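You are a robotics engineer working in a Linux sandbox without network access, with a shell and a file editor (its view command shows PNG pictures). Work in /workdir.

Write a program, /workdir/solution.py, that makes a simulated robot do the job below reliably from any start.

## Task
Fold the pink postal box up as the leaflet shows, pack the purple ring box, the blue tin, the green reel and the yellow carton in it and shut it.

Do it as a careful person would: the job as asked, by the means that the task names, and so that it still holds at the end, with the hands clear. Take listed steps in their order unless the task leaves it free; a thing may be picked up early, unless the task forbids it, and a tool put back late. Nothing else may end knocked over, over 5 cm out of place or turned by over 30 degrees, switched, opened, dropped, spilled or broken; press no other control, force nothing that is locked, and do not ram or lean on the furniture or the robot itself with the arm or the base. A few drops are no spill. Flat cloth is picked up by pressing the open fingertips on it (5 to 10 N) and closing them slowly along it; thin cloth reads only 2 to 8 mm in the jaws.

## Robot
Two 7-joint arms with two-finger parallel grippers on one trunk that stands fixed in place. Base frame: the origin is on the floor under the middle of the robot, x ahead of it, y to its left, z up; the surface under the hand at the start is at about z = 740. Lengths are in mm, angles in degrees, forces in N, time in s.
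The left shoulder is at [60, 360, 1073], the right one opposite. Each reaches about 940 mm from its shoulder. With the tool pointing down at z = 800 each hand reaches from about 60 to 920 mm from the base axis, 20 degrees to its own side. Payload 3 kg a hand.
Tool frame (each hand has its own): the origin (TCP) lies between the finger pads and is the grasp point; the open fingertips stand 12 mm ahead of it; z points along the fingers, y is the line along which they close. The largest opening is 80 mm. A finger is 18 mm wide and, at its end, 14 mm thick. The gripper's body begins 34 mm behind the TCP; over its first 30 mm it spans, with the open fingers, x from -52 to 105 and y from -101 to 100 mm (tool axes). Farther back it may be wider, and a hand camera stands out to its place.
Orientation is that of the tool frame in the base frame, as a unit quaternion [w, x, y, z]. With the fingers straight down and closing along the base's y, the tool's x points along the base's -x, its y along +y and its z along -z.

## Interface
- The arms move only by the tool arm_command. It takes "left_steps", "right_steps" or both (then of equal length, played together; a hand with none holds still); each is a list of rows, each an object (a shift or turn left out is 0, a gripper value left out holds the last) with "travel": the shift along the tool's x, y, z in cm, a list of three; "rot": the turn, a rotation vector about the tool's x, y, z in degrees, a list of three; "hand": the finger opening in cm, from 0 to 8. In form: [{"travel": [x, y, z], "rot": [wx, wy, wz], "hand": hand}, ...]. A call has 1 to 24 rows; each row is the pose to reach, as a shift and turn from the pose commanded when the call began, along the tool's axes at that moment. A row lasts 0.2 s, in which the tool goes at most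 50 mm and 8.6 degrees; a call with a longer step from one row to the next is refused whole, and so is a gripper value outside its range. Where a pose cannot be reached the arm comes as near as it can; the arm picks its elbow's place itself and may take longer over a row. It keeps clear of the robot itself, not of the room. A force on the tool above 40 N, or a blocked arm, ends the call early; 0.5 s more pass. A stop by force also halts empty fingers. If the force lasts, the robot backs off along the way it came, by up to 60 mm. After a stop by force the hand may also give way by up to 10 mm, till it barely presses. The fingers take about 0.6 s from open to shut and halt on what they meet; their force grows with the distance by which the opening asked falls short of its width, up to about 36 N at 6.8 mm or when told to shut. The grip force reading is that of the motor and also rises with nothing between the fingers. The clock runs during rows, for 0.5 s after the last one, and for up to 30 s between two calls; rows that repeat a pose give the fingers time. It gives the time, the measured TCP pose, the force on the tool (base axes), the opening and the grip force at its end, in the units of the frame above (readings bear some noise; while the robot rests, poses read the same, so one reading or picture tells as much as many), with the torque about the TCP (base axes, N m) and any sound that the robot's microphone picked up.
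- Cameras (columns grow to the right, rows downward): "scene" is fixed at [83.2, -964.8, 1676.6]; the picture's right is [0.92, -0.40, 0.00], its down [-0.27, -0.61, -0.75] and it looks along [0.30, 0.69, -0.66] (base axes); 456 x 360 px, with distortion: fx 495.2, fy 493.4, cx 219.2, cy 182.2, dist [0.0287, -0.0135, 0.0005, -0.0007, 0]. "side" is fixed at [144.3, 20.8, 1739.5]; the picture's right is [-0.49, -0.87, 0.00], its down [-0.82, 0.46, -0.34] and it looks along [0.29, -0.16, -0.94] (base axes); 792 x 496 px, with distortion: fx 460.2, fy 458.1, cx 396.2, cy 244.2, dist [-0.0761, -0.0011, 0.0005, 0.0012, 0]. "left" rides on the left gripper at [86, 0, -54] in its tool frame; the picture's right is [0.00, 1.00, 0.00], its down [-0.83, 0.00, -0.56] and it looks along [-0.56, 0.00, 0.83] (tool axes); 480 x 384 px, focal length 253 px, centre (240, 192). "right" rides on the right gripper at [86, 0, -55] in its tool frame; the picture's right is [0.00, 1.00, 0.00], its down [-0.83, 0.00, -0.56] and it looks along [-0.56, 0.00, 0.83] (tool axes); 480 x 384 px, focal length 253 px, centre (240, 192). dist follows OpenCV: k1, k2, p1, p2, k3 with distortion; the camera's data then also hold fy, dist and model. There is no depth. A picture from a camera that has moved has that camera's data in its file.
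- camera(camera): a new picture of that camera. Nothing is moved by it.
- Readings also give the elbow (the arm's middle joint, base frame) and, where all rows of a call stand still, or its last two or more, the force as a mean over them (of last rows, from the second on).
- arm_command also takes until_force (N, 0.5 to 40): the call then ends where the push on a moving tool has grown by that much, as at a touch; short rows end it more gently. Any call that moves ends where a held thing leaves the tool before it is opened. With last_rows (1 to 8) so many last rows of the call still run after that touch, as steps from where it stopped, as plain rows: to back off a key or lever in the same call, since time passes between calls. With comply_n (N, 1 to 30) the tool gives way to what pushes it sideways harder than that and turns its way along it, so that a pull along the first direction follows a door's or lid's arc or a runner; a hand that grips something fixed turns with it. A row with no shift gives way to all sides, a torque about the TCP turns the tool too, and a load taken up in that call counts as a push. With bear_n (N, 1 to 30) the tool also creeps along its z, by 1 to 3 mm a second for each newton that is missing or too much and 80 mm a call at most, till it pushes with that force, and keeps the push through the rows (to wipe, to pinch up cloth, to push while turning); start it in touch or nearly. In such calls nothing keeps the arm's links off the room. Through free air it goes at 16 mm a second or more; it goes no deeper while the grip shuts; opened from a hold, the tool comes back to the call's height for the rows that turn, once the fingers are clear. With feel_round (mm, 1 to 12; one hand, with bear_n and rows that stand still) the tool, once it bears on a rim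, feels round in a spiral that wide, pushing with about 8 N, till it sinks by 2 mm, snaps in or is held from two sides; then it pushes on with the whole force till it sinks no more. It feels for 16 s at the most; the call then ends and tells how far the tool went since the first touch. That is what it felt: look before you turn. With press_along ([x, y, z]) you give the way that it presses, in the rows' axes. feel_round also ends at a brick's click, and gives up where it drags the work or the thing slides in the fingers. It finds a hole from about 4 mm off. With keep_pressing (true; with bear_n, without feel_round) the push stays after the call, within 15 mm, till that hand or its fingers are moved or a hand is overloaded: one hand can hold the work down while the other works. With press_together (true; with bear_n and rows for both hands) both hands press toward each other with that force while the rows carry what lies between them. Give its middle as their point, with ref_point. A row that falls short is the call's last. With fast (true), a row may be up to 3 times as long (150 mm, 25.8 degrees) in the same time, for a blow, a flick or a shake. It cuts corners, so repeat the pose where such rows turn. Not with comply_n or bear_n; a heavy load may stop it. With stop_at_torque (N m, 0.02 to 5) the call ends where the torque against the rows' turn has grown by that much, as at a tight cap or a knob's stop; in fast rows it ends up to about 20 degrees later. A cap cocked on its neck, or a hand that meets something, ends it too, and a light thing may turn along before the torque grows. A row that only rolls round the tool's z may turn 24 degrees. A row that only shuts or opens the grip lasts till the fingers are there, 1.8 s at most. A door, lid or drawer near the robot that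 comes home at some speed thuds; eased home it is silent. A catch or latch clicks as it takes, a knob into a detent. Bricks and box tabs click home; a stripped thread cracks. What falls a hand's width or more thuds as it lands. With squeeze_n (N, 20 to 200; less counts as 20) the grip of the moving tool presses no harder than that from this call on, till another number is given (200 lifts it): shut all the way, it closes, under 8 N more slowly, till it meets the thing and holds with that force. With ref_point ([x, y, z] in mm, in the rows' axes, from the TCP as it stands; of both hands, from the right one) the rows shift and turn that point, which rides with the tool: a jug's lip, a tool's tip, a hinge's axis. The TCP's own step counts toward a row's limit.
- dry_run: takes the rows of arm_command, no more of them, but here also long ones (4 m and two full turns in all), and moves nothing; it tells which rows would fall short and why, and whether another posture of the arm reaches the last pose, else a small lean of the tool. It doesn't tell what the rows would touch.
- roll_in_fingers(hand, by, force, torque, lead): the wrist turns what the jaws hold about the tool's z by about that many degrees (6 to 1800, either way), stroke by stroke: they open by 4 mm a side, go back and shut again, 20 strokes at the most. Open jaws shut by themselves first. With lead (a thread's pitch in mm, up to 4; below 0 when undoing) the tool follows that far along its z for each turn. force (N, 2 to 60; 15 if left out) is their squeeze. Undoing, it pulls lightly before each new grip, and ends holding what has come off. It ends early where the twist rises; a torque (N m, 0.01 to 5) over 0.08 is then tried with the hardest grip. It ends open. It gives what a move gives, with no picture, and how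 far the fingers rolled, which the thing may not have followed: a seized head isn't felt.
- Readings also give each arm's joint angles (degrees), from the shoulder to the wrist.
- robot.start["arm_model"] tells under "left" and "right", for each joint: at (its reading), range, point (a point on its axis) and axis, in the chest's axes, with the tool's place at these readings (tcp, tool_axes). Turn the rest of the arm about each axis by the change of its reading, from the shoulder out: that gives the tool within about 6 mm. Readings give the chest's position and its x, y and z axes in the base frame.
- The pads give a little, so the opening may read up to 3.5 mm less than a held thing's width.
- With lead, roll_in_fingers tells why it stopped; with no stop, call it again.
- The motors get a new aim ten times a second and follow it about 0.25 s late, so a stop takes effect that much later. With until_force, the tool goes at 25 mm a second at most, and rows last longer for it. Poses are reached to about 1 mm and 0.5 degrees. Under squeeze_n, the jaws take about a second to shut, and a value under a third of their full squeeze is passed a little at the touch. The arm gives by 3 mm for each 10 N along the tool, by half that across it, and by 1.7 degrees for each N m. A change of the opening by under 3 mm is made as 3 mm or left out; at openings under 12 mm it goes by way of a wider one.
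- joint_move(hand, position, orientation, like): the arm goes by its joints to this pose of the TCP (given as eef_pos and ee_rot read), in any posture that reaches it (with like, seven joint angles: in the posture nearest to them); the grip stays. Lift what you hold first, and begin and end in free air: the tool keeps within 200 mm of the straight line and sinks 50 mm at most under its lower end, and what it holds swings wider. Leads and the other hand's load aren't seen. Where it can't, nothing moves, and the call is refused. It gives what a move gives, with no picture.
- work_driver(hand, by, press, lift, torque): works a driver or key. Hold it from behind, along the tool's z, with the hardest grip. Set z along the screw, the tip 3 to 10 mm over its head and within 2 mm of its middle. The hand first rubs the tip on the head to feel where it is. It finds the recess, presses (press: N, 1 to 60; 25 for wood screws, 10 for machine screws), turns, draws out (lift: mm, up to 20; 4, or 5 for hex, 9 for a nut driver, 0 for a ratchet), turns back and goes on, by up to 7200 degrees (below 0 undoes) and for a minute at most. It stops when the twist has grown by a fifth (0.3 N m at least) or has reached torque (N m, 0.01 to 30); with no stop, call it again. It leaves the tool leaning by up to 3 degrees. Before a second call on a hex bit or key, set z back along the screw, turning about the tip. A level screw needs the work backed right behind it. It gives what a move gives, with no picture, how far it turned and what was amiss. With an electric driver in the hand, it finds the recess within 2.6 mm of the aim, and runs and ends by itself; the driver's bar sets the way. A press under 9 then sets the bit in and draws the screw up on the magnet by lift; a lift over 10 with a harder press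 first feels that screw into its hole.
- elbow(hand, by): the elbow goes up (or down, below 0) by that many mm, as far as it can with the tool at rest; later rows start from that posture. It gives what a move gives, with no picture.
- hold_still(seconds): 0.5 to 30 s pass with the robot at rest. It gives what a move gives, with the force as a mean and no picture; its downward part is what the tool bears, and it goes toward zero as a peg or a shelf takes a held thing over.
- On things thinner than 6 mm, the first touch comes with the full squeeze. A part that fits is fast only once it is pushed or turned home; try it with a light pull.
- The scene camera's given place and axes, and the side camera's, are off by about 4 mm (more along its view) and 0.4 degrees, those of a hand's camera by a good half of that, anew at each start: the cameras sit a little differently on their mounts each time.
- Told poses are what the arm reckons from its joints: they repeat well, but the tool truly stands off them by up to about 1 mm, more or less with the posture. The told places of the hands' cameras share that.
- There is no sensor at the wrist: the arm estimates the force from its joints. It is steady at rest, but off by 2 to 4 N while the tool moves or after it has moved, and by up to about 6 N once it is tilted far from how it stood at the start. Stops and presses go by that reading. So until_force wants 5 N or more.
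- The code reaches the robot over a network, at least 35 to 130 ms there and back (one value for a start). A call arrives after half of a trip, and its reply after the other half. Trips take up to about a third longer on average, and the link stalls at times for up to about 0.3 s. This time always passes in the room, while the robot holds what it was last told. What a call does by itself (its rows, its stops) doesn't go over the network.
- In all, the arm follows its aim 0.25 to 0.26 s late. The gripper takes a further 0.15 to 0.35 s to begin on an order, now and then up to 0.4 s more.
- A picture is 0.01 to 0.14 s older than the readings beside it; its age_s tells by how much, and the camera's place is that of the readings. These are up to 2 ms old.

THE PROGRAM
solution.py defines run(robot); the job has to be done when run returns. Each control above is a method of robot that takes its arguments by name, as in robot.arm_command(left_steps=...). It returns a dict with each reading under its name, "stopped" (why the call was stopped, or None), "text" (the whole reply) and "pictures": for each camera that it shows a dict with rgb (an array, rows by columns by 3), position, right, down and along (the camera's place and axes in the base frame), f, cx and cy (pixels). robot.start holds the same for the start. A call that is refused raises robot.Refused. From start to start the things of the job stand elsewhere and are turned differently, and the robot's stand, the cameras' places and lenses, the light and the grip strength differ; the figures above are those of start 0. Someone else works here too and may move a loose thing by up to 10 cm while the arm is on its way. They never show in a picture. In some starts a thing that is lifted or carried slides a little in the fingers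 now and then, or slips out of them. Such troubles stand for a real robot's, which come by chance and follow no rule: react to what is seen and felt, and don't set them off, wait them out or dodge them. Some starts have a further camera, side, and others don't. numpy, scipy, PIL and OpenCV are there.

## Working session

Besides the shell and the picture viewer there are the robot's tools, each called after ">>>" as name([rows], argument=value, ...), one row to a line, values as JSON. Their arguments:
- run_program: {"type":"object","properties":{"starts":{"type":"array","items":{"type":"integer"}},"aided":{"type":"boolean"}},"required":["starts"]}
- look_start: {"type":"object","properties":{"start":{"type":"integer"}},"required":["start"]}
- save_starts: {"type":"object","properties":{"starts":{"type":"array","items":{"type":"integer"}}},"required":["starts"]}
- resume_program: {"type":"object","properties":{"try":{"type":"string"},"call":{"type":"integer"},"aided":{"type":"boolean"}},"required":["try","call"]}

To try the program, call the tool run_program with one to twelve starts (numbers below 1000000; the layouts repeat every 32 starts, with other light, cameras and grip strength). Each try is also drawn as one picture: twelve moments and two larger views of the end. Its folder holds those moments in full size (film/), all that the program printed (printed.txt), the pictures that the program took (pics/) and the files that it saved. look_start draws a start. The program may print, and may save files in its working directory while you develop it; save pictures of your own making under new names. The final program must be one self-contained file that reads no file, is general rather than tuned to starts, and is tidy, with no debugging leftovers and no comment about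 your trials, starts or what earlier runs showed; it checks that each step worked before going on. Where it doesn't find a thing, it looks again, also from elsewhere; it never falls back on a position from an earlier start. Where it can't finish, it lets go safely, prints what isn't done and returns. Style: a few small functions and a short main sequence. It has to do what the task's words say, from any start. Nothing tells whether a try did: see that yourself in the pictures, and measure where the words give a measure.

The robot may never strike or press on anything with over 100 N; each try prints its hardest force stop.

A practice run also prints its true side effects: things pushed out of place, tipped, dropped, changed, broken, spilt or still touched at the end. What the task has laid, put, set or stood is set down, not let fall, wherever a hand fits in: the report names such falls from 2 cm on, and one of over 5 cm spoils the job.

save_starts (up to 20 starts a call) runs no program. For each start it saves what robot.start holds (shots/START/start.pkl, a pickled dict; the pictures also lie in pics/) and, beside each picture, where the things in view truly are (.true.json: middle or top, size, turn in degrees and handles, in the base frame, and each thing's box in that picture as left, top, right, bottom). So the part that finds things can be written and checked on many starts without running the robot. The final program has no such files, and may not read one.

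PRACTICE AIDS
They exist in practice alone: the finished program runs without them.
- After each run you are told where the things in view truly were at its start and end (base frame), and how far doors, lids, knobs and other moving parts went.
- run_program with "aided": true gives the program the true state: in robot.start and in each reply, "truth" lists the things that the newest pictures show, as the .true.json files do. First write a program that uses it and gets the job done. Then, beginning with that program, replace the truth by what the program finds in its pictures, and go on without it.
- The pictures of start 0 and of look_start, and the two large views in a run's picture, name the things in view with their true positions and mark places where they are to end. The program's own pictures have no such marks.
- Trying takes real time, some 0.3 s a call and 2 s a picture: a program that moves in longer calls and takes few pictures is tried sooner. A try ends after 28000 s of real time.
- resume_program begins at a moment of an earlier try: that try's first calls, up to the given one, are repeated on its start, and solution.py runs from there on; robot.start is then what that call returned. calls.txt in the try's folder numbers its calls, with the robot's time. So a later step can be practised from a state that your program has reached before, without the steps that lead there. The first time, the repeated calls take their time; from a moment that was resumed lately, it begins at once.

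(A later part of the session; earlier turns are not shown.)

```bash
cd /workdir && ls && cat src/e_job.py && cat src/d_pack.py
```

```text
dev
pics
runs
shots
solution.py
src
start0
summ.py


# ---------------------------------------------------------------- the job

PROPPED = {'base': 39, 'back': 0}             # the tray tipped back by its crease, the lid flat on the table


def bench(eyes):
    """Where the blank is folded."""
    return Frame(np.clip(eyes.edge + 175, 486, 630), MIDDLE, -90)


def lies_at(eyes, goal, distance):
    return np.linalg.norm(eyes.frame.origin - goal.origin) < distance and abs(wrap(eyes.frame.yaw - goal.yaw)) < 4


def placed(frame):
    return {'x': frame.origin[0], 'y': frame.origin[1], 'yaw': frame.yaw}


def repeat(arms, action, look, done, tries=4):
    """Acts and looks till the pictures show it done."""
    for attempt in range(tries + 1):
        if done():
            return
        if attempt < tries:
            try:
                action()
            except Trouble as trouble:
                print('Drawing back:', trouble)
                withdraw(arms)
            look()
    raise Trouble(f'it is not right after {tries} tries')


def fold(arms, eyes, action, expected, least):
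    """Repeats an action till the first of the hinges that it works on stands at the least angle."""
    name = next(iter(expected))
    repeat(arms, action, lambda: eyes.look(expected), lambda: eyes.box[name] >= least)


def make_room(arms, eyes):
    eyes.survey()
    handy = lambda place: clearance(place, eyes.frame, bench(eyes)) > 38 and abs(lean_at(place)) < 5
    for name in THINGS:
        repeat(arms, lambda: park(arms, eyes, name), lambda: eyes.search([name]), lambda: handy(eyes.places[name]))


def place_blank(arms, eyes):
    eyes.look()
    for _ in range(3):
        repeat(arms, lambda: slide_blank(arms, eyes.frame, bench(eyes)), lambda: eyes.look(placed(bench(eyes)), True),
               lambda: lies_at(eyes, bench(eyes), 12), 8)
        if eyes.calibrate() and lies_at(eyes, bench(eyes), 16):
            return
    raise Trouble('the views of the blank disagree')


def fold_sides(arms, eyes):
    for side, hand in HAND.items():
        fold(arms, eyes, lambda: lift_side(arms, eyes.frame, side), {hand + ' side': 22}, 12)
    for side, hand in HAND.items():
        fold(arms, eyes, lambda: crease_side(arms, eyes.frame, side, 134), {hand + ' side': 78}, 70)


def tuck_ears(arms, eyes):
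    walls = lambda: {side: eyes.box[hand + ' side'] for side, hand in HAND.items()}
    for side, hand in HAND.items():
        ears = {-1: hand + ' front ear', 1: hand + ' back ear'}
        open_ends = lambda: [end for end, ear in ears.items() if eyes.box[ear] < 75]
        expected = {'left side': 76, 'right side': 76, **dict.fromkeys(ears.values(), 88)}
        repeat(arms, lambda: fold_ears(arms, eyes.frame, side, open_ends(), walls()), lambda: eyes.look(expected),
               lambda: not open_ends())
    fold(arms, eyes, lambda: square_sides(arms, eyes.frame), {'right side': 78, 'left side': 78}, 75)


def fold_front(arms, eyes):
    def roll():
        frame = eyes.frame
        arms.travel(right=aside(1))
        held = pinch_side(arms, frame, -1, 25, 15, eyes.box['left side'])
        if eyes.box['front'] < 12:
            tip_forward(arms, frame, held)
        (sweep_front if eyes.box['front'] < 38 else gather_front)(arms, frame)
        pinch_front(arms, frame)
        let_go(arms, 'left')
        seat_tabs(arms, frame)
    fold(arms, eyes, roll, {'front': 90, 'top': 85, 'inner': 95, 'left side': 89, 'right side': 89}, 82)
    eyes.box.update({'front': 89.5, 'top': 85, 'inner': 95, 'left side': 89.5, 'right side': 89.5})


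def fold_back(arms, eyes):
    goal = Frame(np.interp(eyes.edge, (300, 380, 460), (420, 500, 516)), MIDDLE, -90)

    def tip():
        if eyes.box['base'] > 8:
            stand_tray(arms, eyes.frame, eyes.box['base'], eyes.edge)
            eyes.look({'base': 0, 'back': eyes.box['base']})
        crease_back(arms, eyes.frame, goal)
    repeat(arms, tip, lambda: eyes.look({**PROPPED, **placed(goal)}),
           lambda: eyes.box['base'] > 27 and lies_at(eyes, goal, 25))
    eyes.box['back'] = 0


def fold_on_lid(arms, eyes, action, name, angle, least):
    """Folds a part of the lid, which has to lie flat on the table for it."""
    fold(arms, eyes, lambda: (fold_back(arms, eyes), action(eyes.frame)), {name: angle, **PROPPED}, least)


def fold_flap(arms, eyes):
    tops = iter((128, 132, 136, 140))
    fold_on_lid(arms, eyes, lambda frame: lift_flap(arms, frame), 'flap', 22, 12)
    fold_on_lid(arms, eyes, lambda frame: crease_flap(arms, frame, next(tops)), 'flap', 64, 56)


def fold_wings(arms, eyes):
    for side, hand in HAND.items():
        fold_on_lid(arms, eyes, lambda frame: lift_wing(arms, frame, side), hand + ' wing', 22, 12)
    for side, hand in HAND.items():
        fold_on_lid(arms, eyes, lambda frame: crease_wing(arms, frame, side, 172), hand + ' wing', 94, 87)


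def pack(arms, eyes):
    def packed(name):
        (x, y, _), slot = (eyes.places[name].origin - eyes.frame.origin) @ eyes.frame.R, THINGS[name].slot
        return 27 < x * np.sign(slot[0]) < 60 and abs(y - slot[1]) < 8 and not eyes.tipped(name)

    def look(name):
        eyes.look({'back': eyes.box['back']})
        peek = eyes.frame.pose((-10, 40, 150), 270, -15, grip=80)
        if not eyes.spot(eyes.views(left=peek, waiting=1), name):
            eyes.search([name])
    repeat(arms, lambda: stand_tray(arms, eyes.frame, eyes.box['base'], eyes.edge),
           lambda: eyes.look({'base': 0, 'back': 37}), lambda: eyes.box['base'] < 6)
    eyes.box['base'] = 0
    for name in THINGS:
        repeat(arms, lambda: put_in(arms, eyes, name), lambda: look(name), lambda: packed(name), 7)


def shut(arms, eyes):
    goal = Frame(max(eyes.edge + 115, 500), MIDDLE, 0)

    def close():
        repeat(arms, lambda: turn_tray(arms, eyes.frame, goal), lambda: eyes.look({'back': 37, **placed(goal)}),
               lambda: lies_at(eyes, goal, 30))
        shut_lid(arms, eyes.frame, eyes.box['back'])
    repeat(arms, close, lambda: eyes.look({'back': 88, 'lid': 93, 'flap': 85}),
           lambda: eyes.box['back'] > 82 and eyes.box['back'] + eyes.box['lid'] > 177)


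STEPS = {'make room': make_room, 'lay the blank square': place_blank, 'fold the sides': fold_sides,
         'fold the ears': tuck_ears, 'roll the front wall': fold_front, 'fold the back wall': fold_back,
         'fold the flap': fold_flap, 'fold the wings': fold_wings, 'pack the things': pack, 'shut the lid': shut}


def run(robot):
    arms = Arms(robot)
    eyes, todo = Eyes(arms), list(STEPS)
    try:
        while todo:
            STEPS[todo[0]](arms, eyes)
            todo.pop(0)
        print('The box is folded, packed and shut.')
    except (Trouble, robot.Refused) as trouble:
        print(f'Not done: {", ".join(todo)} ({trouble}).')
        with suppress(Trouble, robot.Refused):
            withdraw(arms)


# ---------------------------------------------------------------- packing

def side_of(place):
    """The side whose hand is nearer."""
    return -1 if place.origin[1] > MIDDLE else 1


def lean_at(place):
    """How far the nearer hand has to lean toward the robot, or away from it, to get at a place."""
    return np.interp(from_shoulder(place.origin), (315, 375, 745, 820), (-20, 0, 0, 25))


def beyond_walls(frame, point):
    """How far a point lies outside the box's walls; below 0 it is inside."""
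    return max(abs((point - frame.origin) @ frame.R)[:2] - (96.5, 66.5))


def floor_at(eyes, place):
    return 3 if beyond_walls(eyes.frame, place.origin) < 0 else 0


def rights(eyes, name, span):
    """Whether a grasp of this span can lay a thing flat that has tipped onto its side."""
    return eyes.tipped(name) and span == eyes.sizes[name][1]


def grasp(eyes, name, either_way):
    """The frame of a grasp that keeps the fingers clear of walls and other things, and the width that it takes."""
    place, (length, width, _) = eyes.places[name], eyes.sizes[name]
    others = [other.origin for other in eyes.places.values() if other is not place]
    outside = np.sign(beyond_walls(eyes.frame, place.origin))
    turns = range(0, 360, 15 if 2 * THINGS[name].corner == length else 90)
    turns = [a for a in turns if either_way or length == width or a % 180]

    def merit(option):
        frame, span = option
        fingers = [frame.at(x, y) for x in (-9, 9) for y in (-46, 46)]
        room = [np.linalg.norm(finger - other) for finger in fingers for other in others]
        room += [25 + 5 * outside * beyond_walls(eyes.frame, finger) for finger in fingers]
        return min(60, *room) - (wrap(frame.yaw - 180 - 10 * side_of(place)) / 18) ** 2 + 30 * rights(eyes, name, span)
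    return max(((place.sub(0, 0, a), length if a % 180 else width) for a in turns), key=merit)


def approach(eyes, name, either_way):
    """Brings the nearer hand over a thing, following it if it has been moved; returns the hand and its grasp."""
    for _ in range(4):
        place = eyes.places[name]
        side, (start, _) = side_of(place), grasp(eyes, name, either_way)
        views = eyes.views(**{HAND[side]: start.pose((0, 0, 110), 0, lean_at(place), grip=80)}, waiting=-side)
        if not eyes.spot(views, name):
            eyes.search([name])
        elif np.linalg.norm(eyes.places[name].origin - place.origin) < 12:
            return HAND[side], *grasp(eyes, name, either_way)
    raise Trouble('I cannot get over the ' + name)


def pick_up(arms, hand, start, width, floor, lean=0, height=5):
    """Goes down round a thing, stopping at a touch, and takes it with a light grip."""
    at = lambda z, speed, grip=None: start.pose((0, 0, z), 0, lean, grip=grip, speed=speed)
    arms.move(**{hand: [at(55, 25, width + (14 if floor else 24))]})
    if arms.move(**{hand: [at(floor + height + abs(lean) / 7, 5)]}, until_force=8):
        raise Trouble('a finger landed on something')
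    if abs(arms.grip(hand, 0, squeeze_n=20) - width) > 5:
        raise Trouble('the thing is not in the fingers')


def set_down(arms, hand, route, floor):
    """Carries a thing low along a route and lowers it by touch at the end; returns whether it got to the floor."""
    at = lambda z, speed: frame.pose((0, 0, z + abs(lean) / 7), 0, lean, speed=speed)
    for frame, height, lean in route:
        arms.travel(height, 30, **{hand: at(height, 30)})
    arms.move(**{hand: [at(floor + 12, 5), at(floor + 3.5, 2)]}, until_force=7)
    return arms.measured(hand).p[2] < at(floor + 19, None).p[2]


def clearance(place, blank, bench):
    """How far a place is from where the blank will be slid, turned and folded."""
    gaps = [abs(place.origin[1] - MIDDLE) - 255]
    for k in np.linspace(0.2, 1, 5):
        x, y, _ = (place.origin - (1 - k) * blank.at(0, 53) - k * bench.at(0, 20)) @ blank.R
        gaps.append(np.hypot(max(abs(x) - 140, 0), max(abs(y) - 215, 0)))
    return min(gaps)


def park(arms, eyes, name):
    """Moves a thing to a free place beside the room that the folding needs, and lays it flat if it has tipped."""
    hand, start, width = approach(eyes, name, True)

    def merit(spot):
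        room = [35 + clearance(spot, eyes.frame, goal) for goal in (bench(eyes), eyes.frame.sub(0, 33))]
        room += [np.linalg.norm(spot.origin - place.origin) for other, place in eyes.places.items() if other != name]
        return min(110, *room) - np.linalg.norm(spot.origin - start.origin) / 50
    side, nearest = -1 if hand == 'left' else 1, max(eyes.edge + 70, 450)
    floor, lean, righting = floor_at(eyes, start), lean_at(start), rights(eyes, name, width)
    spot = max((Frame(nearest + x, MIDDLE - side * y, 180)
                for x in range(0, 101 if righting else 201, 50) for y in (325, 385)), key=merit)
    spot = spot if righting or width == THINGS[name].size[0] else spot.sub(0, 0, 90 * side)
    pick_up(arms, hand, start, width, floor, lean, 11 if righting else 5)
    set_down(arms, hand, [(spot, 66 if floor else 45, lean)] + [(spot, 25, -42)] * righting, 0)
    let_go(arms, hand, width + 9)


def draw_in(arms, eyes, name):
    """Shut fingers press on a thing that lies in the box beside its place, and draw it there."""
    place, top = eyes.places[name], THINGS[name].size[2] + 3
    side, way = side_of(place), eyes.frame.at(*THINGS[name].slot) - place.origin
    hand, at = HAND[side], lambda z, speed=None: Frame(*place.origin[:2]).pose((0, 0, z), 180, grip=0, speed=speed)
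    arms.travel(**{HAND[-side]: aside(-side)})
    arms.travel(**{hand: at(75)})
    arms.move(**{hand: [at(top, 4)]}, until_force=7)
    touch = arms.aim[hand]
    arms.move(**{hand: [touch] * 3 + [shifted(touch, way, speed=3)] * 2}, bear_n=8)
    arms.move(**{hand: [shifted(touch, way + 50 * Z, speed=8)]})
    arms.settle([hand])


def put_in(arms, eyes, name):
    """Puts a thing in its place in the box, or back where it was if that place is blocked."""
    inside = floor_at(eyes, eyes.places[name]) > 0
    if inside and not eyes.tipped(name) and name != 'carton':    # card does not slide on card
        return draw_in(arms, eyes, name)
    if abs(lean_at(eyes.places[name])) > 5:
        return park(arms, eyes, name)
    hand, start, width = approach(eyes, name, inside)
    if eyes.tipped(name) or width < THINGS[name].size[0]:
        return park(arms, eyes, name)
    frame, (x, y) = eyes.frame, THINGS[name].slot
    across, floor = (start.origin - frame.origin) @ frame.R[:, 0], floor_at(eyes, start)
    beside = [frame.sub(np.sign(across) * 240, y, 270)] if abs(across) > 240 else []
    pick_up(arms, hand, start, width, floor)
    if not set_down(arms, hand, [(place, 45, 0) for place in beside] + [(frame.sub(x, y, 270), 62, 0)], 3):
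        set_down(arms, hand, [(place, 62, 0) for place in (*beside, start)], floor)
    let_go(arms, hand, width + 9)
```

```bash
cd /workdir && cat src/a_motion.py src/b_sight.py
```

```text
"""Folds the pink postal box as its leaflet shows, packs the four things in it and shuts it.

The hand cameras measure the box and the things before and after each step; a step that fell short is repeated.
Box axes: origin on the table under the middle of the base, x to the box's right, y toward the lid, z up.
Lengths are in mm, angles in degrees.
"""
import re
from collections import namedtuple
from contextlib import suppress

import cv2
import numpy as np
from scipy.optimize import least_squares
from scipy.spatial.transform import Rotation

TABLE = 740.0
DEPTH = 460.0                                 # free depth of the table, from its edge to the leaflet
MIDDLE = -40.0                                # y of the line on which the box is worked
SAFE = 185.0                                  # fingertip height that clears the open lid
HAND = {-1: 'left', 1: 'right'}               # the hand on each x side of a box that faces the robot
TIP = (0, 0, 12)                              # tool points: the middle of the fingertips,
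TOE, HEEL = (9, 0, 12), (-9, 0, 12)           # and their edges toward and away from the camera
X, Y, Z = np.eye(3)
Thing = namedtuple('Thing', 'hue size corner bevel slot')
THINGS = {'ring box': Thing(275, (42, 42, 30), 5, 5, (-36, 34)),
          'tin': Thing(225, (45, 45, 23), 22.5, 0, (-36, -15)),
          'reel': Thing(135, (44, 44, 20), 22, 0, (36, 31)),
          'carton': Thing(50, (50, 36, 22), 1, 0, (36, -15))}
Way = namedtuple('Way', 'p R grip speed', defaults=(None, None))    # speed is in mm a row


class Trouble(Exception):
    """A step went otherwise than planned."""


class OutOfReach(Trouble):
    """An arm fell short of a pose."""


# ---------------------------------------------------------------- poses and moves

def turn(axis, degrees):
    return Rotation.from_rotvec(np.radians(degrees) * np.asarray(axis, float)).as_matrix()


def wrap(degrees, period=360.0):
    return (degrees + period / 2) % period - period / 2


def polar(degrees):
    return np.array([np.cos(np.radians(degrees)), np.sin(np.radians(degrees))])


def attitude(heading, lean=0, roll=0):
    """Fingers down, camera toward heading, the hand leaning toward its camera."""
    return turn(Z, heading - 180) @ np.diag([-1.0, 1.0, -1.0]) @ turn(Y, -lean) @ turn(X, roll)


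class Frame:
    """Axes that lie on the table."""

    def __init__(self, x, y, yaw=0.0):
        self.origin, self.yaw, self.R = np.array([x, y, TABLE]), yaw, turn(Z, yaw)

    def at(self, x, y, z=0.0):
        return self.origin + self.R @ [x, y, z]

    def sub(self, x, y, yaw=0.0):
        return Frame(*self.at(x, y)[:2], self.yaw + yaw)

    def pose(self, point, heading, lean=0, roll=0, part=TIP, grip=None, speed=None):
        """The pose that puts a point of the tool at a point of this frame."""
        R = self.R @ attitude(heading, lean, roll)
        return Way(self.at(*point) - R @ part, R, grip, speed)

    def swung(self, way, y, degrees, **changes):
        """A pose turned about the line along x that lies on the table at y; above 0 the front rises."""
        hinge, R = self.at(0, y, 1.5), turn(-self.R[:, 0], degrees)
        return way._replace(p=hinge + R @ (way.p - hinge), R=R @ way.R, **changes)


def shifted(way, by, **changes):
    return way._replace(p=way.p + by, **changes)


def from_shoulder(point):
    return np.hypot(point[0] - 60, abs(point[1]) - 360)


def leeway(poses):
    """The distance between the hands, less what an arm is drawn in or stretched out too far."""
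    strain = sum(max(abs(from_shoulder(way.p) - 550) - 170, 0) for way in poses.values())
    return np.linalg.norm(poses['left'].p[:2] - poses['right'].p[:2]) - 20 * strain


class Arms:
    """Plays lists of poses on one or both arms."""

    def __init__(self, robot):
        self.robot, self.reply, self.clicks, self.aim = robot, robot.start, 0, {}
        self.settle()

    def measured(self, hand):
        w, x, y, z = self.reply[hand + '_ee_rot']
        return Way(np.array(self.reply[hand + '_eef_pos'], float), Rotation.from_quat([x, y, z, w]).as_matrix())

    def settle(self, hands=HAND.values()):
        """Takes the measured poses for the commanded ones, as the robot does with both hands at any stop."""
        self.aim.update({hand: self.measured(hand) for hand in hands})

    def opening(self, hand):
        return self.reply[hand + '_opening']

    def rows(self, ways):
        """Cuts the ways into rows that are short enough, the hands keeping in step."""
        rows, last = [], self.aim
        for goals in ways:
            spins = {h: Rotation.from_matrix(last[h].R.T @ w.R).as_rotvec() for h, w in goals.items()}
            lengths = [np.linalg.norm(w.p - last[h].p) / (w.speed or 45) for h, w in goals.items()]
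            lengths += [np.linalg.norm(spin) / np.radians(8) for spin in spins.values()]
            count = max(1, int(np.ceil(max(lengths) - 1e-6)))
            rows += [{h: w._replace(p=last[h].p + (w.p - last[h].p) * k, R=last[h].R @ turn(spins[h], np.degrees(k)))
                      for h, w in goals.items()} for k in np.arange(1, count + 1) / count]
            last = goals
        return rows

    def step(self, hand, way):
        p, R = self.aim[hand][:2]
        step = {'travel': ((way.p - p) @ R / 10).tolist(),
                'rot': np.degrees(Rotation.from_matrix(R.T @ way.R).as_rotvec()).tolist()}
        return step if way.grip is None else {**step, 'hand': float(np.clip(way.grip, 0, 80)) / 10}

    def move(self, left=(), right=(), loose=False, **options):
        """Returns whether it ended at a touch. With loose, what is in the jaws may give way."""
        lists = {h: w for h, w in (('left', left), ('right', right)) if len(w)}
        todo = [{h: w[min(i, len(w) - 1)] for h, w in lists.items()} for i in range(max(len(left), len(right)))]
        while todo:
            todo = self.rows(todo)
            rows, todo = todo[:24], todo[24:]
            steps = {h + '_steps': [self.step(h, row[h]) for row in rows] for h in lists}
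            self.reply = self.robot.arm_command(**steps, **options)
            self.clicks += self.reply['text'].count('click')
            stop, short = self.reply['stopped'], 'out of reach' in self.reply['text']
            self.aim.update({h: Way(*rows[-1][h][:2]) for h in lists})
            if stop or short:
                self.settle(HAND.values() if stop else lists)
            if stop and loose and 'left the tool' in stop:
                todo = rows[min(int(re.search(r'row (\d+)', stop).group(1)), len(rows) - 1):] + todo
            elif stop and 'until_force' in options and 'left the tool' not in stop:
                return True
            elif stop:
                raise Trouble(stop)
            elif short and max(np.linalg.norm(self.aim[h].p - rows[-1][h].p) for h in lists) > 4:
                raise OutOfReach('a pose is out of reach')
        return False

    def grip(self, hand, opening, **options):
        self.move(**{hand: [self.aim[hand]._replace(grip=opening)] * 2}, loose=True, **options)
        return self.opening(hand)

    def wait(self, seconds):
        self.reply = self.robot.hold_still(seconds=seconds)

    def straighten(self, hand):
        """Brings back an elbow that has swung to the side, where it may meet the wall or the other arm."""
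        j = self.reply[hand + '_joint angles']
        like = [j[0] + j[2], j[1] * polar(j[2])[0], 0, j[3], 0, j[5], j[6]]
        with suppress(self.robot.Refused):
            self.reply = self.robot.joint_move(hand=hand, position=self.reply[hand + '_eef_pos'],
                                               orientation=self.reply[hand + '_ee_rot'], like=like)
        self.settle([hand])

    def travel(self, height=SAFE, speed=None, **goals):
        """Up, across and down. The wrists turn the way that their range allows, at the end that has more leeway."""
        raised = lambda way: shifted(way, Z * max(0, TABLE + height + 12 - way.p[2]), speed=speed)
        for hand in goals:
            if abs(self.reply[hand + '_joint angles'][2]) > 20:
                with suppress(OutOfReach):
                    self.move(**{h: [raised(self.aim[h])] for h in goals})
                    self.straighten(hand)
        early, ways = leeway({**self.aim, **goals}) < leeway(self.aim), {}
        for hand, goal in goals.items():
            up, over, middle = raised(self.aim[hand]), raised(goal), 135 if hand == 'left' else 225
            a, b = (wrap(np.degrees(np.arctan2(w.R[1, 1], w.R[0, 1])) + 90 - middle) for w in (up, goal))
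            end, own = (up, a) if early else (over, b)
            turning = [Way(end.p, turn(Z, c - own) @ end.R, goal.grip, speed) for c in (a, (a + b) / 2, b)]
            ways[hand] = [up, *turning, over, goal]
        try:
            self.move(**ways)
        except OutOfReach:
            self.move(**{hand: way[-2:] for hand, way in ways.items()})


def aside(side):
    """Where a hand waits while the other one works, far enough ahead to keep its elbow in."""
    return Frame(600, MIDDLE - 310 * side).pose((0, 0, 230), 180 + 30 * side, grip=80)


def let_go(arms, hand, opening=24):
    arms.grip(hand, opening)
    with suppress(OutOfReach):
        arms.move(**{hand: [shifted(arms.aim[hand], -60 * arms.aim[hand].R[:, 2], speed=15)]})


def withdraw(arms):
    """Sets down what a hand carries, lets go of the box and draws back."""
    for hand in HAND.values():
        opening = arms.opening(hand)
        if opening > 25 and arms.reply[hand + '_gripper_force'] > 12:
            down = shifted(arms.aim[hand], Z * (TABLE + 12 - arms.aim[hand].p[2]), speed=5)
            arms.move(**{hand: [down]}, until_force=7)
        if arms.aim[hand].p[2] < TABLE + SAFE:
            let_go(arms, hand, max(opening + 9, 24) if opening > 1 else 0)
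    arms.settle()


# ---------------------------------------------------------------- seeing

Panel = namedtuple('Panel', 'parent hinge axis outline')


def mirrored(half):
    return half + [(-x, y) for x, y in half[::-1]]


def blank_panels():
    """Each panel of the flat blank: its parent, a point on its hinge, the way it extends from there, its outline."""
    panels = {
        'base': (None, (0, 66.5), -Y, mirrored([(96.5, -66.5), (96.5, 66.5)])),
        'back': (None, (0, 66.5), Y, mirrored([(95, 66.5), (95, 109.5)])),
        'lid': ('back', (0, 109.5), Y, mirrored([(93, 109.5), (93, 233)])),
        'flap': ('lid', (0, 233), Y, mirrored([(87.5, 233), (76, 268)])),
        'front': ('base', (0, -66.5), -Y, mirrored([(95, -110), (95, -66.5)])),
        'top': ('front', (0, -110), -Y, mirrored([(94, -118), (94, -108.5)])),
        'inner': ('top', (0, -116.5), -Y,
                  mirrored([(38, -158), (38, -161), (70, -161), (70, -158), (91, -158), (93.5, -116.5)]))}
    for s, name in HAND.items():
        paired = {
            'side': ('base', (96.5, 0), s * X, [(96.5, -63.5), (139.5, -63.5), (139.5, 63.5), (96.5, 63.5)]),
            'front ear': (name + ' side', (0, -63.5), -Y,
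                          [(99, -63.5), (99, -119.5), (128.5, -119.5), (138, -99), (138, -63.5)]),
            'back ear': (name + ' side', (0, 63.5), Y,
                         [(99, 63.5), (138, 63.5), (138, 93.5), (128.5, 113.5), (99, 113.5)]),
            'wing': ('lid', (92, 0), s * X, [(92, 115), (111, 125.5), (127.5, 153), (127.5, 213), (92, 226.5)])}
        for part, (parent, (x, y), way, outline) in paired.items():
            panels[f'{name} {part}'] = parent, (s * x, y), way, [(s * x, y) for x, y in outline]
    return {name: Panel(parent, np.array([*hinge, 0]), np.cross(way, Z), np.c_[outline, np.zeros(len(outline))])
            for name, (parent, hinge, way, outline) in panels.items()}


PANELS = blank_panels()
FLAT = dict.fromkeys(PANELS, 0.0)
PLACE = {'x': 9, 'y': 9, 'yaw': 9}            # how far a fit may take the box
OWN_FINGERS = [np.array([(92, 257), (150, 257), (240, 335), (240, 384), (150, 384), (92, 325)]) * (s, 1) + (240, 0)
               for s in (-1, 1)]              # the pixels that the open fingers cover
LOOKOUTS = ((520, 0, 220, 330, 0, -22), (680, 0, 300, 300, 0, -22),      # x, y, gap, height, heading, lean
            (620, 0, 150, 300, 140, -10), (500, 0, 145, 240, 70, 4))
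WAYS = polar(np.arange(5, 360, 10))           # the directions in which a thing's outline is measured
CELL = 2.0                                    # size of a cell of the table map
MAP = np.stack(np.meshgrid(np.arange(150, 1050, CELL), np.arange(-650, 650, CELL), TABLE), -1)[:, :, 0]


def frame_of(box):
    return Frame(box['x'], box['y'], box['yaw'])


def faces(box, eye):
    """For each panel of a box (place, yaw and hinge angles), the outline of the face that an eye sees."""
    frame = frame_of(box)
    poses, outlines = {None: (frame.R, frame.at(0, 0, 1.5))}, []
    for name, panel in PANELS.items():
        R, p = poses[panel.parent]
        folded = R @ turn(panel.axis, box[name])
        poses[name] = R, p = folded, p + (R - folded) @ panel.hinge
        outlines.append(panel.outline @ R.T + p + 1.5 * R[:, 2] * np.sign((eye - p) @ R[:, 2]))
    return outlines


def whitened(rgb):
    """The picture scaled so that the table, the least red of the large bright surfaces, is white."""
    smooth = cv2.blur(rgb, (5, 5)).reshape(-1, 3) + 1
    bright = smooth[(smooth[:, 1] > 0.6 * np.percentile(smooth[:, 1], 95)) & (smooth.max(1) < 250)]
    if not len(bright):
        return rgb / 255
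    red = bright[:, 0] / bright[:, 1]
    return rgb / np.median(bright[red < 1.1 * np.percentile(red, 15)], 0)


class View:
    """A hand camera's picture. The mount holds how far the camera is shifted and turned from its told place."""

    def __init__(self, picture, mount):
        self.told = np.array(picture['position']), np.array([picture[k] for k in ('right', 'down', 'along')])
        self.mount, self.f, self.centre = mount, picture['f'], (picture['cx'], picture['cy'])
        rgb = whitened(np.asarray(picture['rgb'], np.float32))
        self.pink = rgb[..., 0] - rgb[..., 1]
        self.clear = cv2.fillPoly(np.ones(rgb.shape[:2], np.float32), OWN_FINGERS, 0)
        self.hue, self.saturation, self.value = cv2.split(cv2.cvtColor(cv2.blur(rgb, (2, 2)), cv2.COLOR_RGB2HSV))
        self.card = (self.saturation > 0.1) & (abs(wrap(self.hue - 350)) < 35) & (self.value > 0.15)

    @property
    def eye(self):
        return self.told[0] + self.mount[:3] @ self.told[1]

    def project(self, points):
        local = (points - self.eye) @ (turn(self.mount[3:], 1) @ self.told[1]).T
        return local[..., :2] / np.maximum(local[..., 2:], 1) * self.f + self.centre

    def ground(self, pixels):
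        """Where the rays through pixels meet the table."""
        rays = np.insert((pixels - self.centre) / self.f, 2, 1, -1) @ turn(self.mount[3:], 1) @ self.told[1]
        return self.eye + rays * (TABLE - self.eye[2]) / np.minimum(rays[..., 2:], -1e-3)

    def sample(self, image, pixels):
        return cv2.remap(image.astype(np.float32), pixels.astype(np.float32), None, cv2.INTER_LINEAR)

    def on_table(self, image):
        return self.sample(image * self.clear, self.project(MAP))

    def shade(self, box):
        """The box's outline as this camera sees it against the table, in cells of the map."""
        eye = self.eye
        cast = lambda face: eye + (face - eye) * (TABLE - eye[2]) / np.minimum(face[:, 2:] - eye[2], -1)
        return [(cast(face) - MAP[0, 0])[:, :2] / CELL for face in faces(box, eye)]


def filled(outlines, shape, origin=(0, 0)):
    mask = np.zeros(shape, np.float32)
    for outline in outlines:
        cv2.fillPoly(mask, [np.round((outline - origin) * 8).astype(np.int32)], 1, shift=3)
    return mask


def card_map(view, edge):
    """The table map: 1 where card shows, -1 where none does, 0 where it is hidden or the leaflet may stand."""
    return view.on_table(2.0 * view.card - 1) * (MAP[..., 0] < edge + DEPTH)


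def locate(views, maps, box, spins):
    """The place and yaw at which the box covers the most card and the least else."""
    options = []
    for spin in spins:
        trial = {**box, 'yaw': box['yaw'] + spin}
        origin = (frame_of(trial).origin - MAP[0, 0])[:2] / CELL - 170
        shapes = [filled(view.shade(trial), (341, 341), origin) for view in views]
        score = sum(cv2.filter2D(card, -1, shape, borderType=cv2.BORDER_CONSTANT) for card, shape in zip(maps, shapes))
        x, y, _ = MAP.reshape(-1, 3)[score.argmax()]
        options.append((score.max(), {**trial, 'x': x, 'y': y}))
    return max(options, key=lambda option: option[0])[1]


def cover(views, maps, box):
    """How much card the box covers, less what else it covers."""
    return sum((card * filled(view.shade(box), card.shape)).sum() for view, card in zip(views, maps))


def rim_points(view, box, reach):
    """Points on the box's outer outline, and where the card's edge really shows next to each of them."""
    outlines = [view.project(face) for face in faces(box, view.eye)]
    body, rows, first = filled(outlines, view.pink.shape), [], 0
    for outline in outlines:
        outside = -np.sign(cv2.contourArea(outline.astype(np.float32), True))
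        for i, (a, b) in enumerate(zip(outline, np.roll(outline, -1, 0))):
            length, normal = np.linalg.norm(b - a), outside * (b - a)[::-1] * (-1, 1)
            rows += [(first + i, first + (i + 1) % len(outline), k, *(a + k * (b - a)), *(normal / length))
                     for k in np.arange(2, min(length, 900) - 1.9, 3) / length]
        first += len(outline)
    rows = np.array(rows)
    steps = np.arange(-reach - 2, reach + 2.1, 0.5)
    across = rows[:, None, 3:5] + steps[:, None] * rows[:, None, 5:]
    beyond = view.sample(body, across)[:, (steps > 1.9) & (steps < 4.1)]
    on_rim = (view.sample(view.clear, across).min(1) > 0.99) & (beyond.max(1) < 0.01)
    rows, profile = rows[on_rim], view.sample(view.pink, across)[on_rim]
    inner, outer = profile[:, :-8] + profile[:, 2:-6], profile[:, 8:] + profile[:, 6:-2]
    best, each = (inner - 2 * abs(outer)).argmax(1)[:, None], np.arange(len(rows))[:, None]
    window = profile[each, best + np.arange(9)]
    fall = np.maximum(window[:, :-1] - window[:, 1:], 0) ** 2
    offset = (fall * (steps[best + np.arange(8)] + 0.25)).sum(1) / (fall.sum(1) + 1e-9)
    found = (inner - 2 * abs(outer))[each, best][:, 0] > 0.08
    rows[:, 3:5] += offset[:, None] * rows[:, 5:]
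    return rows[found], len(rows)


def rim_errors(view, box, rows):
    """How far, in pixels, the box's outline lies from the edges found."""
    corners, k = view.project(np.vstack(faces(box, view.eye))), rows[:, 2:3]
    points = corners[rows[:, 0].astype(int)] * (1 - k) + corners[rows[:, 1].astype(int)] * k
    return ((points - rows[:, 3:5]) * rows[:, 5:]).sum(1)


def refine(views, box, play, mounts=()):
    """Fits the box's outline to the card's edges; also returns the share of the outline that lies on them."""
    start = values = np.r_[[box[key] for key in play], np.zeros(6 * len(mounts))]
    spread = np.r_[list(play.values()), [2.5, 2.5, 2.5, 0.25, 0.25, 0.25] * len(mounts)]

    def state(values):
        for mount, part in zip(mounts, values[len(play):].reshape(-1, 6)):
            mount[:] = part
        return {**box, **dict(zip(play, values))}

    for reach in (9, 6, 4, 3, 3):
        rims = [rim_points(view, state(values), reach) for view in views]
        errors = lambda v: np.concatenate([rim_errors(view, state(v), rows) for view, (rows, _) in zip(views, rims)])
        error = errors(values)
        slope = np.array([(errors(values + step) - error) / 0.01 for step in 0.01 * np.eye(len(values))])
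        change = np.zeros(len(values))
        for _ in range(5):
            weighted = slope / (1 + ((error + change @ slope) / (reach / 4)) ** 2)
            change = -np.linalg.solve(weighted @ slope.T + np.diag(spread ** -2.0),
                                      weighted @ error + (values - start) / spread ** 2)
        values = values + change
    return state(values), (abs(error + change @ slope) < 1.5).sum() / max(sum(count for _, count in rims), 200)


def fit_box(views, box, free, edge, spins):
    """The box that best explains the pictures, with the free hinges tried at every angle, and how well it does."""
    maps, expected = [card_map(view, edge) for view in views], box
    for _ in range(2):
        box = locate(views, maps, box, spins)
        box, spins = refine(views, box, PLACE)[0], (-3, 0, 3)
        for name in free:
            box = max(({**box, name: angle} for angle in (box[name], expected[name], *range(0, 121, 6))),
                      key=lambda trial: cover(views, maps, trial) - 2 * abs(trial[name] - expected[name]))
    return refine(views, box, {**PLACE, **dict.fromkeys(free, 5)})


def front_edge(views):
    """The x at which the pale table begins."""
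    shown = sum(view.on_table(view.value) for view in views) / (sum(view.on_table(1.0) for view in views) + 1e-6)
    profile = np.median(shown[abs(MAP[:, 0, 1]) < 380], 0)[:200]
    return MAP[0, 6 + np.argmax(profile[8:] - profile[:-8] + profile[8:]), 0]


def stances(thing):
    """Points round a thing as it stands upright, and as it lies tipped about y on each kind of side."""
    length, width, height = thing.size
    foot = np.sign(WAYS.T) * (np.array([length, width]) / 2 - thing.corner) + thing.corner * WAYS.T
    upright = np.vstack([np.insert(foot - inset * WAYS.T, 2, s * (height / 2 + inset - thing.bevel), 1)
                         for inset in {0, thing.bevel} for s in (-1, 1)])
    tipped = [upright @ (turn(Y, 90) @ turn(Z, spin)).T for spin in {0, 90 * (length != width)}]
    return [points - Z * points[:, 2].min() for points in (upright, *tipped)]


def fit_thing(view, points, pixels):
    """The place at which the outline of these points matches that of a blob, and the misfit in mm."""
    middle, reach = view.ground(pixels.mean(0)), (pixels @ WAYS).max(0)
    middle += (view.eye - middle) * 0.7 * points[:, 2].max() / (view.eye[2] - TABLE)

    def errors(values):
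        place = Frame(*values[:3])
        outline = view.project(points @ place.R.T + place.origin)
        return np.r_[(outline @ WAYS).max(0) + values[3] - reach, 3 * values[3]]
    fits = [least_squares(errors, [*middle[:2], yaw, 0], loss='soft_l1') for yaw in range(0, 180, 45)]
    fit = min(fits, key=lambda fit: fit.cost)
    return Frame(*fit.x[:3]), np.sqrt(np.mean(fit.fun ** 2) + 0.1) * np.linalg.norm(middle - view.eye) / view.f


def blobs(view, hue, edge):
    """The outlines of what has about this hue on the table, with and without the dark parts next to it."""
    x, y, _ = view.ground(np.indices(view.hue.shape)[::-1].T.astype(float)).T
    within = (x > edge + 4) & (x < edge + DEPTH + 90) & (abs(y) < 580) & (view.clear > 0) & ~view.card
    coloured = within & (abs(wrap(view.hue - hue)) < 22) & (view.saturation > 0.2) & (view.value > 0.2)
    dark = within & (view.value < 0.55 * cv2.blur(view.value, (61, 61)))
    vivid, found = coloured & (view.saturation * view.value > 0.12), []
    morph = lambda mask, way, size: cv2.morphologyEx(mask.astype(np.uint8), way, np.ones((size, size)))
    for mask in (coloured | dark, coloured, morph(coloured, cv2.MORPH_OPEN, 3)):
        _, labels = cv2.connectedComponents(morph(mask, cv2.MORPH_CLOSE, 11))
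        counts = np.bincount(labels[vivid])
        for label in 1 + np.flatnonzero(counts[1:] > 25):
            hull = cv2.convexHull(cv2.findNonZero((labels == label).astype(np.uint8)))
            if counts[label] > 0.17 * cv2.contourArea(hull):
                found.append(hull[:, 0].astype(float))
    return found


def find_thing(view, thing, edge):
    """Each way in which a picture may show a thing: misfit, place and size. In doubt it counts as upright."""
    for blob in blobs(view, thing.hue, edge):
        for tipped, points in enumerate(stances(thing)):
            place, misfit = fit_thing(view, points, blob)
            yield misfit * (1.4 if tipped else 1), place, np.ptp(points, axis=0).round().tolist()


class Eyes:
    """Keeps track of the table's edge, the box and the things with the cameras on the hands."""

    def __init__(self, arms):
        self.arms, self.mounts = arms, {hand: np.zeros(6) for hand in HAND.values()}
        self.edge, self.box, self.places, self.sizes = None, None, {}, {}

    @property
    def frame(self):
        return frame_of(self.box)

    @property
    def middle(self):
        corners = np.vstack(faces(self.box, Z))
        return (corners.min(0) + corners.max(0))[:2] / 2

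    def views(self, waiting=None, **poses):
        """Pictures from these poses, with the hand on the waiting side out of the way."""
        if waiting and np.linalg.norm(self.arms.aim[HAND[waiting]].p - aside(waiting).p) > 20:
            self.arms.travel(**{HAND[waiting]: aside(waiting)})
        with suppress(OutOfReach):
            self.arms.travel(**poses)
        return [View(self.arms.robot.camera(camera=hand)['pictures'][hand], self.mounts[hand]) for hand in poses]

    def pair(self, x, y, gap, height, heading, lean):
        """Views from either side of a point."""
        at = lambda s: Frame(np.clip(x, 500, 720), y - gap * s).pose((0, 0, height), 180 + heading * s, lean, grip=80)
        return self.views(**{HAND[s]: at(s) for s in HAND})

    def spot(self, views, name):
        """Notes where and how a thing stands; returns whether the views show it."""
        options = [option for view in views for option in find_thing(view, THINGS[name], self.edge)]
        misfit, *found = min(options, key=lambda option: option[0], default=[99])
        if misfit < 3.5:
            self.places[name], self.sizes[name] = found
        return misfit < 3.5

    def tipped(self, name):
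        return self.sizes[name][2] > THINGS[name].size[2]

    def search(self, names):
        """Looks over the table from one place after another till the things have shown; returns the first views."""
        first = None
        for where in LOOKOUTS:
            views = self.pair(*where)
            first, self.edge = first or views, self.edge or front_edge(views)
            names = [name for name in names if not self.spot(views, name)]
            if not names:
                return first
        raise Trouble('I cannot find the ' + ' and the '.join(names))

    def survey(self):
        """Finds the things and the flat blank."""
        views = self.search(THINGS)
        maps = [card_map(view, self.edge) for view in views]
        self.box = locate(views, maps, {**FLAT, 'x': 550, 'y': 0, 'yaw': 0}, range(0, 360, 6))
        self.look()

    def look(self, expected=(), any_yaw=False):
        """Measures the box, and above all the hinges that are expected to have changed."""
        self.box.update(expected)
        free, near, around = [name for name in expected if name in PANELS], (-6, 0, 6), range(0, 360, 6)
        tries = ((240, around if any_yaw else near, free), (300, around, free), (240, near, PANELS))
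        for height, spins, hinges in tries:
            views = self.pair(*self.middle - (50, 0), 145, height, 70, 4)
            box, match = fit_box(views, self.box, hinges, self.edge, spins)
            if not any(box[name] for name in PANELS):
                box, match = refine(views, box, PLACE, list(self.mounts.values()))
            if match > 0.75:
                self.box = box
                return views
            if match > 0.25:
                self.box.update({key: box[key] for key in PLACE})
        raise Trouble('I cannot make out the box')

    def calibrate(self):
        """Finds how the cameras sit on the hands from views of the flat blank; returns whether they agree."""
        x, y = self.middle
        views = self.pair(x - 60, y, 150, 110, 0, 0) + self.pair(x + 40, y, 150, 260, 140, -10) + self.look()
        self.box, match = refine(views, self.box, PLACE, list(self.mounts.values()))
        return match > 0.85
```

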